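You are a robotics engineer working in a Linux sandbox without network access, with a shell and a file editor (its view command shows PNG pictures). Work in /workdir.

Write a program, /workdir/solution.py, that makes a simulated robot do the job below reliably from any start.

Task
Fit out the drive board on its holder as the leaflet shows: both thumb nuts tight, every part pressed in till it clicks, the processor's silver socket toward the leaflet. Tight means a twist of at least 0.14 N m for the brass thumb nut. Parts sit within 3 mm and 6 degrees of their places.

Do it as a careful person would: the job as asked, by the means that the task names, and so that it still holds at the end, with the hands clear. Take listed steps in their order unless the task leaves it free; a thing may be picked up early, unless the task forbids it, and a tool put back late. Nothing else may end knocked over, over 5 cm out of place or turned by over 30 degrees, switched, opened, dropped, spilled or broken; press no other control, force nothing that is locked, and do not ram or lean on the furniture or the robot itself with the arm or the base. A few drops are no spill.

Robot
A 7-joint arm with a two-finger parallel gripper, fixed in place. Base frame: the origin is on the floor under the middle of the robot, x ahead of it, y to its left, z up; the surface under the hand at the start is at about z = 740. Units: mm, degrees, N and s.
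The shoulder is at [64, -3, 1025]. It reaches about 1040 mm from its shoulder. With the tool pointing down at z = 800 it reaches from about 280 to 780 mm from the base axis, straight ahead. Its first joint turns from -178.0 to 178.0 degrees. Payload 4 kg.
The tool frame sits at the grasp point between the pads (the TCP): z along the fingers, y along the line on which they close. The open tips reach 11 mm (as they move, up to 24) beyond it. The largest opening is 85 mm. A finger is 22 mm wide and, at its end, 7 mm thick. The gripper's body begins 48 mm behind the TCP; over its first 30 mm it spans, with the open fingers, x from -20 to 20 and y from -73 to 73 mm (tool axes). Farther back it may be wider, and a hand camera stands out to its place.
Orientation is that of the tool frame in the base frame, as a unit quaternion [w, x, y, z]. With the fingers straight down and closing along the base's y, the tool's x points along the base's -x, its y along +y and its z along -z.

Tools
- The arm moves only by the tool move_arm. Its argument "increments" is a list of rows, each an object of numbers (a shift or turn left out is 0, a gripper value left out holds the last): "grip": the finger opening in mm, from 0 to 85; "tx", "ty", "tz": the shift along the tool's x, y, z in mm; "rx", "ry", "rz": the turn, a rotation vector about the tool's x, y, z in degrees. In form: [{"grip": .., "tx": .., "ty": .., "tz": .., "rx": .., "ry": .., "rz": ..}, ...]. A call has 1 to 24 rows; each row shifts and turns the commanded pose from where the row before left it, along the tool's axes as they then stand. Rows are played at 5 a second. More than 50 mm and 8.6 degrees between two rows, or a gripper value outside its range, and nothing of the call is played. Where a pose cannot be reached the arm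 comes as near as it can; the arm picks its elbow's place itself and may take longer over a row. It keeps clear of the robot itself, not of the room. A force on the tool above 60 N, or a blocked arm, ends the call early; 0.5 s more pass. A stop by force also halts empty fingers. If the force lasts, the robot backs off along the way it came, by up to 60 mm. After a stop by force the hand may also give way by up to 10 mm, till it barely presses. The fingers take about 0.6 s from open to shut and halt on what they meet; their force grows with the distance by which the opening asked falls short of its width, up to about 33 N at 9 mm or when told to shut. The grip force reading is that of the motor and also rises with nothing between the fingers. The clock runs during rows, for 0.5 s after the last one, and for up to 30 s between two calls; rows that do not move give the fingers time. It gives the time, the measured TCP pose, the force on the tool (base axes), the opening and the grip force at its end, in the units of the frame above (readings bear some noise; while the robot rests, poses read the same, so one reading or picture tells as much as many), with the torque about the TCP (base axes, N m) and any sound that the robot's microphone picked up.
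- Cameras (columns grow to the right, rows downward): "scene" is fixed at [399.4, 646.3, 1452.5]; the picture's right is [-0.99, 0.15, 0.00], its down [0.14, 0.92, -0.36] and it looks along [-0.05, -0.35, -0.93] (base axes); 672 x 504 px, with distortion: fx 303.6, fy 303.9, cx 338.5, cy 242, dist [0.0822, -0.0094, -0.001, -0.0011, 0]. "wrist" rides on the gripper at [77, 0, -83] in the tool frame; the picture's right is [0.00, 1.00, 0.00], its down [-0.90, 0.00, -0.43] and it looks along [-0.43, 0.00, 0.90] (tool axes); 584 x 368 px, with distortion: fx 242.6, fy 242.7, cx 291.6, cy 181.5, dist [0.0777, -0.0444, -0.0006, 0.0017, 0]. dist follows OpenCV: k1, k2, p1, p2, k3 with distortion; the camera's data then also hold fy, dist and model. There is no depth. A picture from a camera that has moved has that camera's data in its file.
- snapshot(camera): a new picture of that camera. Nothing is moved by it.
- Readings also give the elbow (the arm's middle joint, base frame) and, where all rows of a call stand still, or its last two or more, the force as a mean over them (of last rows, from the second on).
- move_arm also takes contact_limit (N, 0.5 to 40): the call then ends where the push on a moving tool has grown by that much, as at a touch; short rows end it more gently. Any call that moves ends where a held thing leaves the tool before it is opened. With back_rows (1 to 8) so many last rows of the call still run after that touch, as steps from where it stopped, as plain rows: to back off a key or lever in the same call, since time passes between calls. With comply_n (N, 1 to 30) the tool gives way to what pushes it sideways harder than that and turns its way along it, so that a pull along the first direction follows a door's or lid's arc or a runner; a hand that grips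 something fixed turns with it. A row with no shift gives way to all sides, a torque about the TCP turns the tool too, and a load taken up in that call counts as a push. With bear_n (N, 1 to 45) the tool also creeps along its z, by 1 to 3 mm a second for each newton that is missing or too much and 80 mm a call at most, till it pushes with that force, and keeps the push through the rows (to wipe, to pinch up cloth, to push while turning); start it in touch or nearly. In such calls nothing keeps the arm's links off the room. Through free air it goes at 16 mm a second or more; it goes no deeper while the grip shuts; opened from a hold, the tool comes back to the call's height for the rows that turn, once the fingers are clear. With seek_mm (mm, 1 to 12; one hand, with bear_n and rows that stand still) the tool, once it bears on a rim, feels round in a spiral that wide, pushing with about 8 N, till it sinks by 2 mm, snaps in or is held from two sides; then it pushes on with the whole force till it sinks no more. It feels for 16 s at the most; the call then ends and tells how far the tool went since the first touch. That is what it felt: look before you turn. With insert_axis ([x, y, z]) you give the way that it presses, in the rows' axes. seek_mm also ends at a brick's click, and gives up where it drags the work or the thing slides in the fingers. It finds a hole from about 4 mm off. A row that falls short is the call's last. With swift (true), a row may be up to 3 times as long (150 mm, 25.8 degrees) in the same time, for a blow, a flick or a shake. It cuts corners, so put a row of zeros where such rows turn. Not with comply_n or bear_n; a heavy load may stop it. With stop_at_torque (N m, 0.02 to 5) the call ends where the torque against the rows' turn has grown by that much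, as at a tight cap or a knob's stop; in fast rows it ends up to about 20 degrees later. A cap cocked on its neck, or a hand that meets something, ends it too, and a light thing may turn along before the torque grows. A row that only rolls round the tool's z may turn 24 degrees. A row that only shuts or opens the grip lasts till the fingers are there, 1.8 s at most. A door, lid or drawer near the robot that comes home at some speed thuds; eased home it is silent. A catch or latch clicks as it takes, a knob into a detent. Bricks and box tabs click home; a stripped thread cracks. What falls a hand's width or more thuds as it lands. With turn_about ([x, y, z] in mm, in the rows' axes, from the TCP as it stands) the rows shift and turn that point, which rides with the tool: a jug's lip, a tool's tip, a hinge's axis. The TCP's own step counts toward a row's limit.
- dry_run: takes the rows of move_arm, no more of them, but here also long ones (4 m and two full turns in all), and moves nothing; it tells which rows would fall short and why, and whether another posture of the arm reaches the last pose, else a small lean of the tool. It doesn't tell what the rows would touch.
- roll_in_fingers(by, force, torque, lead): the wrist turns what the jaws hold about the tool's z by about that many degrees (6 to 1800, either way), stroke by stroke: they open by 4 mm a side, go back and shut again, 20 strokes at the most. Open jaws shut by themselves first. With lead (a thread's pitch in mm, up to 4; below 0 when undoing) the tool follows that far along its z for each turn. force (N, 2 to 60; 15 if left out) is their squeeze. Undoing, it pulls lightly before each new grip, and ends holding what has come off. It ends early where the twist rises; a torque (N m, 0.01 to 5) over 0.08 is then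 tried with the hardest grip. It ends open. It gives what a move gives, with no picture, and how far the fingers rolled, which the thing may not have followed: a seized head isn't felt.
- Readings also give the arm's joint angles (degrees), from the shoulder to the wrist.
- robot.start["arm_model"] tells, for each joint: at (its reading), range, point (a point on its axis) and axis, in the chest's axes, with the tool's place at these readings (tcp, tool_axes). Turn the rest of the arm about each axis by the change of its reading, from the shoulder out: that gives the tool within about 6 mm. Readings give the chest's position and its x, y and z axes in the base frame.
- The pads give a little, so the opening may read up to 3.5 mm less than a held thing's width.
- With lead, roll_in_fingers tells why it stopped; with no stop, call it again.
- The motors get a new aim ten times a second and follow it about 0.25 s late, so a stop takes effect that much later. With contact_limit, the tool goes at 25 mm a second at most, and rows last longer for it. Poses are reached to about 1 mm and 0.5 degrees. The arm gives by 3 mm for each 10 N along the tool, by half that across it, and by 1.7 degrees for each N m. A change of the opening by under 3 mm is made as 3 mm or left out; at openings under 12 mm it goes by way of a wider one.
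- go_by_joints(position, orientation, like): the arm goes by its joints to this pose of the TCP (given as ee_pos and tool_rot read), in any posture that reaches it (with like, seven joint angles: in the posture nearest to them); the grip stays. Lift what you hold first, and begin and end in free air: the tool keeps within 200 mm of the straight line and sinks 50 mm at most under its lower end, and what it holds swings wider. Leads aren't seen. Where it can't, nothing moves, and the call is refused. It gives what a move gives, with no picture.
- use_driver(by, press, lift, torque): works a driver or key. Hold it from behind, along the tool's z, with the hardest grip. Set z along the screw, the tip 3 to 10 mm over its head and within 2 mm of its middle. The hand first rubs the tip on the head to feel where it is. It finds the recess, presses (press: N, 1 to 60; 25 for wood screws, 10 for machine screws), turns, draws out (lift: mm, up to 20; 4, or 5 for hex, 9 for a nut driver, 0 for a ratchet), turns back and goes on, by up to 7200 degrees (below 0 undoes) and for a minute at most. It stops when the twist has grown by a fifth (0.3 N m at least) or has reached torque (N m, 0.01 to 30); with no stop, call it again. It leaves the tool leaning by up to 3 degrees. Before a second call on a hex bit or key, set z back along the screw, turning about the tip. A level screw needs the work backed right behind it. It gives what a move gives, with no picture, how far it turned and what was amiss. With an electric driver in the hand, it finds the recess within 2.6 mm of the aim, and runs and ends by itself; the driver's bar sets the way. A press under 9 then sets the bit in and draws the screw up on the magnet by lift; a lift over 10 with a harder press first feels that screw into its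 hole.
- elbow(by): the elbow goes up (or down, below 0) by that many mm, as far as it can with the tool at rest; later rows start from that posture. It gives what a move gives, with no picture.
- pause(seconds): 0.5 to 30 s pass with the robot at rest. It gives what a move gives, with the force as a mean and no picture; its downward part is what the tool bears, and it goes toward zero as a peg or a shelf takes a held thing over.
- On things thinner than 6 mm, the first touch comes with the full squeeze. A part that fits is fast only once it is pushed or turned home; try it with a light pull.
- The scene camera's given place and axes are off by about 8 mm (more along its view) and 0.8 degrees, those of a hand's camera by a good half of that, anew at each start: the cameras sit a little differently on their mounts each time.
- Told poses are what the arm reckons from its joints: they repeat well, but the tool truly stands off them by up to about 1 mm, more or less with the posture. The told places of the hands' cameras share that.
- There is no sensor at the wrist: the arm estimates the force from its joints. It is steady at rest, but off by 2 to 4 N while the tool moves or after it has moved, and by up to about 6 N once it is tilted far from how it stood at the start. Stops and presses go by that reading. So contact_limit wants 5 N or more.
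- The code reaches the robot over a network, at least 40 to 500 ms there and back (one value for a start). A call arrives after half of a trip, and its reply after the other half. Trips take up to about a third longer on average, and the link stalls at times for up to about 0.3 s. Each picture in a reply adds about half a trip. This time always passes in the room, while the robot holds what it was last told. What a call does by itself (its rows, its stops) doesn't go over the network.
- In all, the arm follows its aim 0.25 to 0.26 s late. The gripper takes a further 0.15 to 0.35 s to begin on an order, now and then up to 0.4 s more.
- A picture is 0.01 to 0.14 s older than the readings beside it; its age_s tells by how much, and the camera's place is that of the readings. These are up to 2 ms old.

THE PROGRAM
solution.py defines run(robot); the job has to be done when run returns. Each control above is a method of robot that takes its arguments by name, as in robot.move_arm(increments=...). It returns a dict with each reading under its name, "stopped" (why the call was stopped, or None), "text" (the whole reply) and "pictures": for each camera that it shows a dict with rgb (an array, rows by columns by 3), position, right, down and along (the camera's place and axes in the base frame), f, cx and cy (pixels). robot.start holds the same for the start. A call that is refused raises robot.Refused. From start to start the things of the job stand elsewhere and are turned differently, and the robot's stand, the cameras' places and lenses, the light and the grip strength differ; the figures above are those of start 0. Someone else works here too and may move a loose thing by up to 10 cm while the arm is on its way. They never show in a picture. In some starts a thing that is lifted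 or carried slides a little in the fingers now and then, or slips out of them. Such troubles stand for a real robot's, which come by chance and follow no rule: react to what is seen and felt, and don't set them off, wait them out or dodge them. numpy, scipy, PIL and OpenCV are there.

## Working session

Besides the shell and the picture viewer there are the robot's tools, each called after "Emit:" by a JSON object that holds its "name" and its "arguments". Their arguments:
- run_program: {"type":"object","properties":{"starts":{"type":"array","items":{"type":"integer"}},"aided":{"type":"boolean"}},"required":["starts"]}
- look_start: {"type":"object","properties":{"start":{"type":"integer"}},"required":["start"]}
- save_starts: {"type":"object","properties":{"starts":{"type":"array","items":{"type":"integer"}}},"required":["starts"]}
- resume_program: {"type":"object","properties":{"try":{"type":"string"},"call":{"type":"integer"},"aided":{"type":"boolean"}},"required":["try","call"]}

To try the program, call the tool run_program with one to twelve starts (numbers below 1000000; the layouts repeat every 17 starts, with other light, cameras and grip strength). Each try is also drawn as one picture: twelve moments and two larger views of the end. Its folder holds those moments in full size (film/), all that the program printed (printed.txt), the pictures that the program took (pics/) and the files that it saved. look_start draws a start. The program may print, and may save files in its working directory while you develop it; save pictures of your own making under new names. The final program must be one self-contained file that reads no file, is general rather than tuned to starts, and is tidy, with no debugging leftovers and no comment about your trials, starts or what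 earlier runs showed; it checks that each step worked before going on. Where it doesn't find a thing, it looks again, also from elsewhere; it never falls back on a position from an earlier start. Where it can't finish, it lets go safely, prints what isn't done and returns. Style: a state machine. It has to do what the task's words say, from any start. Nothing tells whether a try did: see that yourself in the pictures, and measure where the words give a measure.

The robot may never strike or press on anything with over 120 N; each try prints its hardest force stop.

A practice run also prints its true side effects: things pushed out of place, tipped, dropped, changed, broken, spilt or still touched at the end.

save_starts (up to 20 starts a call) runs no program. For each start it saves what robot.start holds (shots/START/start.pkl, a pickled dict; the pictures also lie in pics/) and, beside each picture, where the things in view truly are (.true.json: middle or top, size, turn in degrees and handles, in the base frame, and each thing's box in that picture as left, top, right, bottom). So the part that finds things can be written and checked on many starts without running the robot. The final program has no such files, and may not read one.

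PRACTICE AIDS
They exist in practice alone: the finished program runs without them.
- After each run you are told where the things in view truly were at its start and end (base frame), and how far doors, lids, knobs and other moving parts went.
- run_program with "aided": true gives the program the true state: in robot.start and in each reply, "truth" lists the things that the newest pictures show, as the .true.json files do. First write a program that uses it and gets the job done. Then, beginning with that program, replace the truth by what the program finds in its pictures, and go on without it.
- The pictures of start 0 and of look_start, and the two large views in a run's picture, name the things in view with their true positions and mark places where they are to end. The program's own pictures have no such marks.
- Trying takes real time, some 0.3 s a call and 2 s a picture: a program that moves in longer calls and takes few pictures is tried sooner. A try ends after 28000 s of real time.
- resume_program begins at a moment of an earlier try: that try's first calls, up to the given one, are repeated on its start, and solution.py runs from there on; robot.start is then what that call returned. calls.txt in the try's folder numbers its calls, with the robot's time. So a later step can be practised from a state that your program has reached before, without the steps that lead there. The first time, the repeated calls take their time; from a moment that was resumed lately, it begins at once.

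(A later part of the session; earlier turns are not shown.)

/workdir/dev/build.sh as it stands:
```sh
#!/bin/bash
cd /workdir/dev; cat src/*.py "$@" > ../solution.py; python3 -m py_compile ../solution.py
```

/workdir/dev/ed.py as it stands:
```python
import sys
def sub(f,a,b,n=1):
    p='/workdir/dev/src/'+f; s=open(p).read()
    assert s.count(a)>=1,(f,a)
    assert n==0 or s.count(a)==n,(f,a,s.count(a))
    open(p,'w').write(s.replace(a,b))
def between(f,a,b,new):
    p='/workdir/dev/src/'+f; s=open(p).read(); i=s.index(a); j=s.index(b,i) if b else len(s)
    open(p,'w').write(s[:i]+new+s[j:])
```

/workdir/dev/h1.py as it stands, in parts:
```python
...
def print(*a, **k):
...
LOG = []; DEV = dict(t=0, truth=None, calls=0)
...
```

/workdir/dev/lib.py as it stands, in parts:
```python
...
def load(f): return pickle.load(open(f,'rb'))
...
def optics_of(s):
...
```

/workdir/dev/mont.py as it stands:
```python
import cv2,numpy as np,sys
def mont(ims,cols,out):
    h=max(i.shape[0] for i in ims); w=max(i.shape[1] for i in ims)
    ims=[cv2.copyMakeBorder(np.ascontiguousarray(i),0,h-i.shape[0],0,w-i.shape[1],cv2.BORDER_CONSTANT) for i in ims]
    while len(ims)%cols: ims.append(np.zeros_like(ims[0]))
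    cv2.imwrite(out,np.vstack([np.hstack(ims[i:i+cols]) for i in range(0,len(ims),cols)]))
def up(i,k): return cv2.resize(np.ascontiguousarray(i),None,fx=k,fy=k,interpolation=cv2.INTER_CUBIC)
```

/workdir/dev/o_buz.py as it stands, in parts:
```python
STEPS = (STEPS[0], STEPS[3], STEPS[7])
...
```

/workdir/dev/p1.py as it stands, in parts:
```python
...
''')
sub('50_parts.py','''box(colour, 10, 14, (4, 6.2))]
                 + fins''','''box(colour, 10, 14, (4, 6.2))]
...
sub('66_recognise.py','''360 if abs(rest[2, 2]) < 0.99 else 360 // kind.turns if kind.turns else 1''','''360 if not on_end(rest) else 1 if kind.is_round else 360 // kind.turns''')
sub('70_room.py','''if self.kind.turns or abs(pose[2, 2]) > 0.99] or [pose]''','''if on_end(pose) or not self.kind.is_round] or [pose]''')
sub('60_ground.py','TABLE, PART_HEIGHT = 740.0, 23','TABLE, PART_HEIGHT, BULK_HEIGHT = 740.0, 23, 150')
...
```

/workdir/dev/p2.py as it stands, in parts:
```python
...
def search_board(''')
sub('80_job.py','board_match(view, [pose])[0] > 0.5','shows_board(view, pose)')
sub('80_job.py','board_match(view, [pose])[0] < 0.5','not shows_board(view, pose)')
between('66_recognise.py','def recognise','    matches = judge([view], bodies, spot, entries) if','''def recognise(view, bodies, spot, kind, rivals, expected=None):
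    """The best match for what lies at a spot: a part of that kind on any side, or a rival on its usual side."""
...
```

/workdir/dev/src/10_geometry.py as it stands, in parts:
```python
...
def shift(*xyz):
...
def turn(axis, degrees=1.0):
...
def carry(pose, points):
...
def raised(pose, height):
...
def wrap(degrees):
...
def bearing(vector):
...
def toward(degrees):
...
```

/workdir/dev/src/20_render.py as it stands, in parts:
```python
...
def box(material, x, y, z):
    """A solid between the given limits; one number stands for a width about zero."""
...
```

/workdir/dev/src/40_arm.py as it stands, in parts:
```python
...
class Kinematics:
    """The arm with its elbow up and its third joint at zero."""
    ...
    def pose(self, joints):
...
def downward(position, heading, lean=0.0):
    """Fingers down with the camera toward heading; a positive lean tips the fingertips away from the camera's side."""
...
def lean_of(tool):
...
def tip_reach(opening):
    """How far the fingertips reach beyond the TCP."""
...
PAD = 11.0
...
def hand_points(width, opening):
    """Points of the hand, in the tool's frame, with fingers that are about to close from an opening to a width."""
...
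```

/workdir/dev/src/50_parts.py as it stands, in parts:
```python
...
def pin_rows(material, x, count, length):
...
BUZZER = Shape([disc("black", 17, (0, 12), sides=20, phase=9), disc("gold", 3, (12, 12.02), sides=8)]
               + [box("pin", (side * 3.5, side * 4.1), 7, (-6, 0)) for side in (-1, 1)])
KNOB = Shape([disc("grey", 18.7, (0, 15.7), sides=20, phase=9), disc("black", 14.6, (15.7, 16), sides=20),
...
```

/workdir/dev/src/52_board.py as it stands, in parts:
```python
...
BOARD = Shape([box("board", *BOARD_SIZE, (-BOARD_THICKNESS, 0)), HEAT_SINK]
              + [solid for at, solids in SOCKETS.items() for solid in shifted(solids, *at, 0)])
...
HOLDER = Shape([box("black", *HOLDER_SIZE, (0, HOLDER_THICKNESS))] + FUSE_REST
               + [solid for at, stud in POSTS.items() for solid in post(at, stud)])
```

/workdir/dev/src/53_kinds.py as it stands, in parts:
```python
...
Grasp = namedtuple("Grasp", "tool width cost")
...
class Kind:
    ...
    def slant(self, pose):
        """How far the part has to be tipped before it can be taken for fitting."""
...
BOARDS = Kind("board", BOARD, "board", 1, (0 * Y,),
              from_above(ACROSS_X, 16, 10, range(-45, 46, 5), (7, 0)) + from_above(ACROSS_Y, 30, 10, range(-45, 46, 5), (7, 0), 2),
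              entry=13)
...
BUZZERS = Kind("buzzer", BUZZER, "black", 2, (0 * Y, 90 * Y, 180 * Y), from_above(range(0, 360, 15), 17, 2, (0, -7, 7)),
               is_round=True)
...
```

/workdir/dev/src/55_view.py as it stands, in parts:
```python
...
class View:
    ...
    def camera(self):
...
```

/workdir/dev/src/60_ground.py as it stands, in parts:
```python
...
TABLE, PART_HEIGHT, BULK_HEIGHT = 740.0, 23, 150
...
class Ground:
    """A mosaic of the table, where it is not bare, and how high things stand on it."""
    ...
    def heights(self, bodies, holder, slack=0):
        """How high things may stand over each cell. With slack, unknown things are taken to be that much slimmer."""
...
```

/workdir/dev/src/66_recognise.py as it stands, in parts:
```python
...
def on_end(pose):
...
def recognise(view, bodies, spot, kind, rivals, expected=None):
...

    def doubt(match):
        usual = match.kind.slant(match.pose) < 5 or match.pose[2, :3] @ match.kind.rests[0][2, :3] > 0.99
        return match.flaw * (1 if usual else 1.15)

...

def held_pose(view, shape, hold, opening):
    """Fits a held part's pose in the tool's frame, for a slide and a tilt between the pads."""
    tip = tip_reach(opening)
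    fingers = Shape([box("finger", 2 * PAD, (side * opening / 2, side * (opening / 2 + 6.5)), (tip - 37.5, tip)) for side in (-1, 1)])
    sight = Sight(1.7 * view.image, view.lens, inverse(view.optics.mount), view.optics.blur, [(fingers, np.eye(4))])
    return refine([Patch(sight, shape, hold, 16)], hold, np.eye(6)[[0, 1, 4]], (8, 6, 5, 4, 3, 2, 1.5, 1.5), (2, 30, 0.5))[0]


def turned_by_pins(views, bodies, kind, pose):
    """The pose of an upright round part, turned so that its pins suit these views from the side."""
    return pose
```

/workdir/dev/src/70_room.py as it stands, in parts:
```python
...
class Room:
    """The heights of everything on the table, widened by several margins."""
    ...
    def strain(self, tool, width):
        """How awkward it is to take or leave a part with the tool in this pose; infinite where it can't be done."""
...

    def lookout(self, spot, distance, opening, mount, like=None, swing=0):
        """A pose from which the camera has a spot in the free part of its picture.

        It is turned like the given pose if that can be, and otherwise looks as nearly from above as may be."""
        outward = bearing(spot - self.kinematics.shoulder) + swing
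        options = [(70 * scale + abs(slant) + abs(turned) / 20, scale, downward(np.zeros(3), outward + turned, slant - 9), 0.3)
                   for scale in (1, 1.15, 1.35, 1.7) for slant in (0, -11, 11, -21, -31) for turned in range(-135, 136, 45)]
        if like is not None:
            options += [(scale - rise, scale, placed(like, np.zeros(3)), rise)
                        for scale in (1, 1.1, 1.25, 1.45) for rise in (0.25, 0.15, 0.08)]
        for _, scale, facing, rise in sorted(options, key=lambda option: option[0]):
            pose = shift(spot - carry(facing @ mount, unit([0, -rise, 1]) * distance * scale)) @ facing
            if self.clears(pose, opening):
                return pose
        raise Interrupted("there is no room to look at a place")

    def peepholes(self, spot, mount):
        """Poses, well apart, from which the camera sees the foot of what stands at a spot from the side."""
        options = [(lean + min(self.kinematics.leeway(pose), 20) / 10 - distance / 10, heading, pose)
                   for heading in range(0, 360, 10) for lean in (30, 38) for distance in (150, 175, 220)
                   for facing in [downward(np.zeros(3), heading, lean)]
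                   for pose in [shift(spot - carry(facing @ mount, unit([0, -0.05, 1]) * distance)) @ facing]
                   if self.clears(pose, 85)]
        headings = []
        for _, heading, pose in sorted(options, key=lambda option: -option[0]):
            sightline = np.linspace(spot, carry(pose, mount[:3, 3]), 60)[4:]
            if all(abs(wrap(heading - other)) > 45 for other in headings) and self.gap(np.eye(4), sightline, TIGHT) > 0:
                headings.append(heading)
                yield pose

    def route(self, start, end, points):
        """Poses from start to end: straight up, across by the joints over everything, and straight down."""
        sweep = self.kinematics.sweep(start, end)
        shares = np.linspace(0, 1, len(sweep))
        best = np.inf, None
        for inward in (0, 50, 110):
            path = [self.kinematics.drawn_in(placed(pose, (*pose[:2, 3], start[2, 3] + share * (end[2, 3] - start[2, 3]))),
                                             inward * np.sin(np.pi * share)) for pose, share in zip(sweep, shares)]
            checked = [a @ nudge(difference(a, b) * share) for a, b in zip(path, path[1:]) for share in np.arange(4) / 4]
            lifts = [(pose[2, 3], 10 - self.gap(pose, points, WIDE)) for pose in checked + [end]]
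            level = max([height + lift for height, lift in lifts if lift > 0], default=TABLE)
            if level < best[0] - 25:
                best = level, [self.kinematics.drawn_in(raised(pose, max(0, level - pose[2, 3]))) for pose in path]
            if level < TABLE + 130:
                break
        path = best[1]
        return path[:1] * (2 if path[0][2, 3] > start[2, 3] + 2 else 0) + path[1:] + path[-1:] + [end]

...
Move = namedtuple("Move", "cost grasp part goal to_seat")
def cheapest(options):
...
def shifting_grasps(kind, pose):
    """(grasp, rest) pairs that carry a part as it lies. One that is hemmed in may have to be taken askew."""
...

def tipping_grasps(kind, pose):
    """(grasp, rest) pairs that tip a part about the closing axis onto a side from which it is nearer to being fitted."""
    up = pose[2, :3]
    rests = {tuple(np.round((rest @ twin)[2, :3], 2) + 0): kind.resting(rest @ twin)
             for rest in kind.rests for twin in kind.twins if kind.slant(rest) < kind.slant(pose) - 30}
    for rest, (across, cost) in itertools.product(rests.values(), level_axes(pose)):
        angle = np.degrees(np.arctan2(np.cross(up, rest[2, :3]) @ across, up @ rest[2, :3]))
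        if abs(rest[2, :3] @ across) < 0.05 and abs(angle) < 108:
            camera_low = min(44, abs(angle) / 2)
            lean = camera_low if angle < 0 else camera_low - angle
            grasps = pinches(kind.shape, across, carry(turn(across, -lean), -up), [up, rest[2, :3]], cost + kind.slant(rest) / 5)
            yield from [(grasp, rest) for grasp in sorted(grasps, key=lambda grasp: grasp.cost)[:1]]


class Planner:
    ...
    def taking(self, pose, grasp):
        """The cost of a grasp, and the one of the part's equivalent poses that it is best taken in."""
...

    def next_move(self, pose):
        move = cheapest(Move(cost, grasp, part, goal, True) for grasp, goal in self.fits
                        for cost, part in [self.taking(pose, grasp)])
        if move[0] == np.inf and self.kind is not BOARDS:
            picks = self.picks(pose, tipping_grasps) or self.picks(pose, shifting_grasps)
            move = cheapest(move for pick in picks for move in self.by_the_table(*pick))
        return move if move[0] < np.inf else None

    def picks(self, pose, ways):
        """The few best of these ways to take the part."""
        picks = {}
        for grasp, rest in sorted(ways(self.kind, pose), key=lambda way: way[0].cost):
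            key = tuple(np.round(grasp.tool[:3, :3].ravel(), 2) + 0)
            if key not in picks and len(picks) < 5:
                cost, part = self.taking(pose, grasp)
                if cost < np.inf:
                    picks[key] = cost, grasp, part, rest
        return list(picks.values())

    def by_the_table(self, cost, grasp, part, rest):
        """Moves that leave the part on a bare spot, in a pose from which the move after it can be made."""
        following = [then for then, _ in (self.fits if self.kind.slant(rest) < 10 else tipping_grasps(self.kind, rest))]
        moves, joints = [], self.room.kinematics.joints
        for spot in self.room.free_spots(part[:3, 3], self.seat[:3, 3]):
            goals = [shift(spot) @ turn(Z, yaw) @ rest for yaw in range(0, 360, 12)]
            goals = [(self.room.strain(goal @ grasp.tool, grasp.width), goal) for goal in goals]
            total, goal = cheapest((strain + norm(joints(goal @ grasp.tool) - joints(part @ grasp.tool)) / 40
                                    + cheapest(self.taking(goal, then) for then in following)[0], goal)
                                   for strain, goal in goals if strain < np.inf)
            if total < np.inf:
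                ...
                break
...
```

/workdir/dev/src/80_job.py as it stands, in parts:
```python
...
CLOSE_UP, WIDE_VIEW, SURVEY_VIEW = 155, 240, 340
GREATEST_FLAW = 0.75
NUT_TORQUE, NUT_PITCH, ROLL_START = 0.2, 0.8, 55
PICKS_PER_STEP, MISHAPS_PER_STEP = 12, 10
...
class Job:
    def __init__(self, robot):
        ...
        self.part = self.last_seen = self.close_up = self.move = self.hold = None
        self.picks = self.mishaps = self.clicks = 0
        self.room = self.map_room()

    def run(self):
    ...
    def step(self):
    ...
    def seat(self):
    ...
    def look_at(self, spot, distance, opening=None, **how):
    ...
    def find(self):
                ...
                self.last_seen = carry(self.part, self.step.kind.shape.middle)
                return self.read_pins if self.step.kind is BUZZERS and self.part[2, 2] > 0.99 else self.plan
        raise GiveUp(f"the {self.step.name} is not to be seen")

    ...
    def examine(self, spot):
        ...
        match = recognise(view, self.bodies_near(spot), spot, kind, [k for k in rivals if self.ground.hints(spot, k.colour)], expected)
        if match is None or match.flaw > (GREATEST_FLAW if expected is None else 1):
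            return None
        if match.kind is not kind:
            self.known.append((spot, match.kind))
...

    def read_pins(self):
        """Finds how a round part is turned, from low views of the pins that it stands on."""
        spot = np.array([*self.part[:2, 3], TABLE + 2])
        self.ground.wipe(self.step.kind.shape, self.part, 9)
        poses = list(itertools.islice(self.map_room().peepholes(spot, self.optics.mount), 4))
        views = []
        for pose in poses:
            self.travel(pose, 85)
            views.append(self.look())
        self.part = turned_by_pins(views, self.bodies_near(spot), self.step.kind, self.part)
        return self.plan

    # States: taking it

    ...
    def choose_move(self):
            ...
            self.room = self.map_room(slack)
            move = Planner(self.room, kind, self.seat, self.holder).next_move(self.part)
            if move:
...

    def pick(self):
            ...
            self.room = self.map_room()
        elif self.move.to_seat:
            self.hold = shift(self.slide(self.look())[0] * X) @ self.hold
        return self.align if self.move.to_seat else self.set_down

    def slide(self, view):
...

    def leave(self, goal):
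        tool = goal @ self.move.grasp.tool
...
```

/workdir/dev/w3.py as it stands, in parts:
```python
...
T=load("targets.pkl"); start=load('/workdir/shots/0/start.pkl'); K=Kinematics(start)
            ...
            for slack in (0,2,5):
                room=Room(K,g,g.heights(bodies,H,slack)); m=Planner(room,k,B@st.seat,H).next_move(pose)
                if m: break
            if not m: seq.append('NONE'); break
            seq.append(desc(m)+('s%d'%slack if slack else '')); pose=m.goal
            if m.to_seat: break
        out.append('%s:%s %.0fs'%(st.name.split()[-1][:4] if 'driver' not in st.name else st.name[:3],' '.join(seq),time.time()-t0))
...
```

```bash
cd /workdir/dev; cat > t10.py <<'E'
from lib import *
start=load('/workdir/shots/0/start.pkl'); K=Kinematics(start)
def slanting(lean,tips=-0.5,off=7): return Grasp(downward((0,0,tips+(PAD-off)*toward(lean)[1]),0,lean)@shift(-off,0,-tip_reach(17)),17,0)
for s in (4,8,15,1):
    o,H=optics_of(s); g=Ground(); g.clutter[:]=False; B=raised(H,19.6)
    room=Room(K,g,g.heights([(HOLDER,H),(BOARD,B)]+[(st.kind.shape,B@st.seat) for st in STEPS[1:7]],H)); seat=B@STEPS[7].seat
    for lean in (22,28):
      for off in (7,3):
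        gr=slanting(lean,off=off)
        print(s,lean,off,' '.join('%2.0f'%min(99,min(room.strain(raised(seat@turn(Z,a+b)@gr.tool,1),17) for b in (0,180))) for a in range(0,180,10)))
print(carry(gr.tool,hand_points(17,17))[:,2].min())
E
export OMP_NUM_THREADS=1; python3 t10.py
```

```text
4 22 7  0  0  0  0  4 99 99 99  2  7 99 99  7  1  0  0  0  0
4 22 3  0  0  0  0  0  1  1  2  2  7 99 99 99 99  3  0  0  0
4 28 7  0  0  0  0  3  3 99  1  4  7 99 99  7  4  0  0  0  0
4 28 3  0  0  0  0  0  0  0  1  3  7 99 99 99 99  3  1  0  0
8 22 7  0  0  0  0  0  1  4  4  4  4  2 99 99  4  2  0  0  0
8 22 3  0  0  0  0  0  1  2  4  4  4  2  2  1  1  0  0  0  0
8 28 7  0  0  0  0  0  3  4  3  5  5  3  2 99  3  2  0  0  0
8 28 3  0  0  0  0  0  0  1  3  5  5  3  2  1  1  0  0  0  0
15 22 7  0  0  0  0  0  1  6 99  2  4  4  5 99 99 99  1  0  0
15 22 3  0  0  0  0  0  1  1  2  2  4  4 99 99 99 99  1  0  0
15 28 7  0  0  0  0  1  3 99 99  2  4  5  7  8 99  5  2  1  0
15 28 3  0  0  0  0  0  0  0  1  1  4  5 99 99 99  6  4  1  0
1 22 7  0  0  0  0  0  5 99 99  3  5  8 99 99  4  0  0  0  0
1 22 3  0  0  0  0  0  1  1  2  3  5  8 99 99 99  3  0  0  0
1 28 7  0  0  0  0  3  3 99 99  3  7  8 99  8  6  3  0  0  0
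1 28 3  0  0  0  0  0  0  0  1  4  7  8 99 99 99  6  1  0  0
-0.5000000000000036
```

```bash
cd /workdir/dev; cat > p3.py <<'E'
from ed import *
between('70_room.py','    def peepholes','    def route','')
sub('50_parts.py','''               + [box("pin", (side * 3.5, side * 4.1), 7, (-6, 0)) for side in (-1, 1)])''','''               + pin_rows("steel", 3.8, 4, 6))''')
sub('70_room.py','mount, like=None, swing=0):','mount, like=None, swing=0, rise=0.3):')
sub('70_room.py','slant - 9), 0.3)','slant - 9), rise)')
sub('70_room.py','''def tipping_grasps(''','''def showing_grasps(kind, pose):
    """Those of the shifting grasps that show the part's pins to the camera."""
    return [(grasp, rest) for grasp, rest in shifting_grasps(kind, pose) if shows_pins(grasp)]


def shows_pins(grasp):
    return 25 < lean_of(grasp.tool) < 45


def tipping_grasps(''')
between('70_room.py','    def next_move','    def picks','''    def next_move(self, pose, turn_known=True):
        move = cheapest(Move(cost, grasp, part, goal, True) for grasp, goal in self.fits if turn_known
                        for cost, part in [self.taking(pose, grasp)])
        if move[0] == np.inf and self.kind is not BOARDS:
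            ways = tipping_grasps if turn_known or self.kind.slant(pose) > 10 else showing_grasps
            picks = self.picks(pose, ways) or self.picks(pose, shifting_grasps)
            move = cheapest(move for pick in picks for move in self.by_the_table(*pick))
        return move if move[0] < np.inf else None

''')
between('80_job.py','    def read_pins','    # States: taking it','')
sub('80_job.py','''                return self.read_pins if self.step.kind is BUZZERS and self.part[2, 2] > 0.99 else self.plan
''','''                self.turn_known = self.step.kind is not BUZZERS
                return self.plan
''')
sub('80_job.py','''        self.picks = self.mishaps = self.clicks = 0
''','''        self.picks = self.mishaps = self.clicks = 0
        self.turn_known = True
''')
sub('80_job.py','next_move(self.part)','next_move(self.part, self.turn_known)')
sub('80_job.py','''        return self.align if self.move.to_seat else self.set_down
''','''        if self.move.to_seat:
            return self.align
        return self.read_pins if not self.turn_known and on_end(part) and shows_pins(grasp) else self.set_down
''')
sub('80_job.py','''    def leave(self, goal):''','''    def read_pins(self):
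        """Finds how a round part is turned, from its pins against the bare table, and sets it down."""
        goal, shape = self.move.goal, self.step.kind.shape
        views = [self.look_at(np.array([*goal[:2, 3], TABLE]), WIDE_VIEW, swing=swing, rise=-0.2) for swing in (0, 60, -60)]
        yaw = turn_of_pins(views, shape, self.hold, self.arm.opening)
        self.leave(goal)
        self.part, self.turn_known = goal @ turn(Z, yaw), True
        return self.plan

    def leave(self, goal):''')
between('66_recognise.py','def turned_by_pins',None,'''def turn_of_pins(views, shape, hold, opening):
    return 0


''')
sub('80_job.py','''        if match is None or match.flaw > (GREATEST_FLAW if expected is None else 1):
            return None
''','''        if match is None:
            return None
        if match.flaw > (1 if expected is not None else 0.75 if lies_as_usual(match) or self.last_seen is not None else 0.4):
            return None
''')
sub('80_job.py','GREATEST_FLAW = 0.75\n','')
between('66_recognise.py','\n    def doubt','def held_pose','''    return min(matches, key=lambda match: match.flaw * (1 if lies_as_usual(match) else 1.15), default=None)


def lies_as_usual(match):
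    return match.kind.slant(match.pose) < 5 or match.pose[2, :3] @ match.kind.rests[0][2, :3] > 0.99


''')
E
python3 p3.py; cat > o_buz.py <<'E'

_tp = turn_of_pins
def turn_of_pins(views, shape, hold, opening):
    job = DEV['job']; T = [t for e in LOG if e['truth'] for t in e['truth'] if 'buzzer' in t['name'] and t['tilt'] < 3 and t['centre'][2] < 751][-1]
    true = wrap(2 * (T['yaw'] - bearing(job.move.part[:3, 0]))) / 2
    print('   pins', round(_tp(views, shape, hold, opening)), 'true', round(true)); LOG[-1]['true'] = true
    return true
E
cat > t11.py <<'E'
s=open('w3.py').read()
s=s.replace("seq=[]","seq=[]; known=k is not BUZZERS").replace("next_move(pose)","next_move(pose,known)").replace("pose=m.goal\n","pose=m.goal; known=known or shows_pins(m.grasp)\n")
open('w3.py','w').write(s)
E
python3 t11.py; export OMP_NUM_THREADS=1; (python3 w3.py 0 1 2 3 4 5 6 7 8 > o1.txt 2>&1 &  python3 w3.py 9 10 11 12 13 14 15 16 > o2.txt 2>&1; wait); cat o1.txt o2.txt | python3 sum3.py; cat o1.txt o2.txt | grep -o "buzz[^|]*" | tr '\n' ';'
```

```text
0 ['buzz:put(c5 w17 l-0>-0) put(c6 w17 l30>30) FIT(c-1 w17 l-0>-0) 25s']
1 ['red:put(c29 w24 l-10>-10) put(c14 w20 l44>-59) FIT(c2 w10 l-0>-0) 1s', 'pur:put(c22 w20 l-30>-30) put(c13 w20 l-59>44) FIT(c2 w10 l-0>-0) 2s', 'buzz:put(c7 w17 l30>30) FIT(c-1 w17 l-0>-0) 18s', 'bloc:put(c30 w22 l30>30) put(c10 w21 l44>-46) FIT(c1 w12 l-0>-0) 1s']
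2 ['knob:put(c9 w18 l-30>-30) FIT(c-2 w19 l-0>-0) 10s']
3 ['pur:put(c20 w24 l-10>-10) put(c13 w20 l44>-59) FIT(c2 w10 l-0>-0) 1s', 'buzz:put(c7 w17 l30>30) FIT(c-1 w17 l-0>-0) 17s']
4 ['buzz:put(c7 w17 l30>30) FIT(c-1 w17 l-0>-0) 12s', 'bloc:put(c25 w22 l20>20) put(c9 w21 l-46>44) FIT(c-0 w12 l-0>-0) 1s']
5 ['buzz:put(c7 w17 l30>30) FIT(c-1 w17 l-0>-0) 16s']
6 ['buzz:put(c7 w17 l30>30) FIT(c-1 w17 l-0>-0) 12s']
7 []
8 ['red:put(c29 w24 l10>10) put(c16 w20 l44>-59) FIT(c2 w10 l-0>-0) 1s']
9 ['buzz:put(c7 w17 l30>30) FIT(c-1 w17 l-0>-0) 11s', 'knob:put(c6 w18 l-20>-20) FIT(c-2 w19 l-0>-0) 11s']
10 ['buzz:put(c7 w17 l30>30) FIT(c-1 w17 l-0>-0) 13s']
11 ['buzz:put(c7 w17 l30>30) FIT(c-1 w17 l-0>-0) 11s']
12 []
13 ['buzz:put(c7 w17 l30>30) FIT(c-1 w17 l-0>-0) 16s', 'bloc:put(c26 w22 l-30>-30) put(c9 w21 l44>-46) FIT(c-1 w12 l-0>-0) 1s']
14 ['buzz:put(c7 w17 l30>30) FIT(c-1 w17 l-0>-0) 12s']
15 ['buzz:put(c7 w17 l30>30) FIT(c-1 w17 l-0>-0) 18s']
16 ['whi:put(c20 w24 l-10>-10) put(c12 w20 l44>-59) FIT(c2 w10 l-0>-0) 1s']
buzz:put(c5 w17 l-0>-0) put(c6 w17 l30>30) FIT(c-1 w17 l-0>-0) 25s ;buzz:put(c7 w17 l30>30) FIT(c-1 w17 l-0>-0) 18s ;buzz:put(c7 w17 l30>30) FIT(c-1 w17 l-0>-0) 17s ;buzz:put(c7 w17 l30>30) FIT(c-1 w17 l-0>-0) 12s ;buzz:put(c7 w17 l30>30) FIT(c-1 w17 l-0>-0) 16s ;buzz:put(c7 w17 l30>30) FIT(c-1 w17 l-0>-0) 12s ;buzz:put(c9 w17 l30>30) FIT(c-1 w17 l-0>-0) 9s ;buzz:put(c7 w17 l30>30) FIT(c-1 w17 l-0>-0) 11s ;buzz:put(c7 w17 l30>30) FIT(c-1 w17 l-0>-0) 13s ;buzz:put(c7 w17 l30>30) FIT(c-1 w17 l-0>-0) 11s ;buzz:put(c7 w17 l30>30) FIT(c-1 w17 l-0>-0) 9s ;buzz:put(c7 w17 l30>30) FIT(c-1 w17 l-0>-0) 16s ;buzz:put(c7 w17 l30>30) FIT(c-1 w17 l-0>-0) 12s ;buzz:put(c7 w17 l30>30) FIT(c-1 w17 l-0>-0) 18s ;buzz:put(c7 w17 l30>30) FIT(c-1 w17 l-0>-0) 9s ;
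```

```bash
cd /workdir/dev; cat > p4.py <<'E'
from ed import *
sub('70_room.py','''        following = [then for then, _ in (self.fits if self.kind.slant(rest) < 10 else tipping_grasps(self.kind, rest))]
''','''        following = [then for then, _ in (self.fits if self.kind.slant(rest) < 10 else tipping_grasps(self.kind, rest))]
        following = sorted(following, key=lambda then: then.cost)[:6 if self.kind.is_round else 20]
''')
E
python3 p4.py; ./build.sh h1.py o_goon.py o_buz.py
```

```text
(no output)
```

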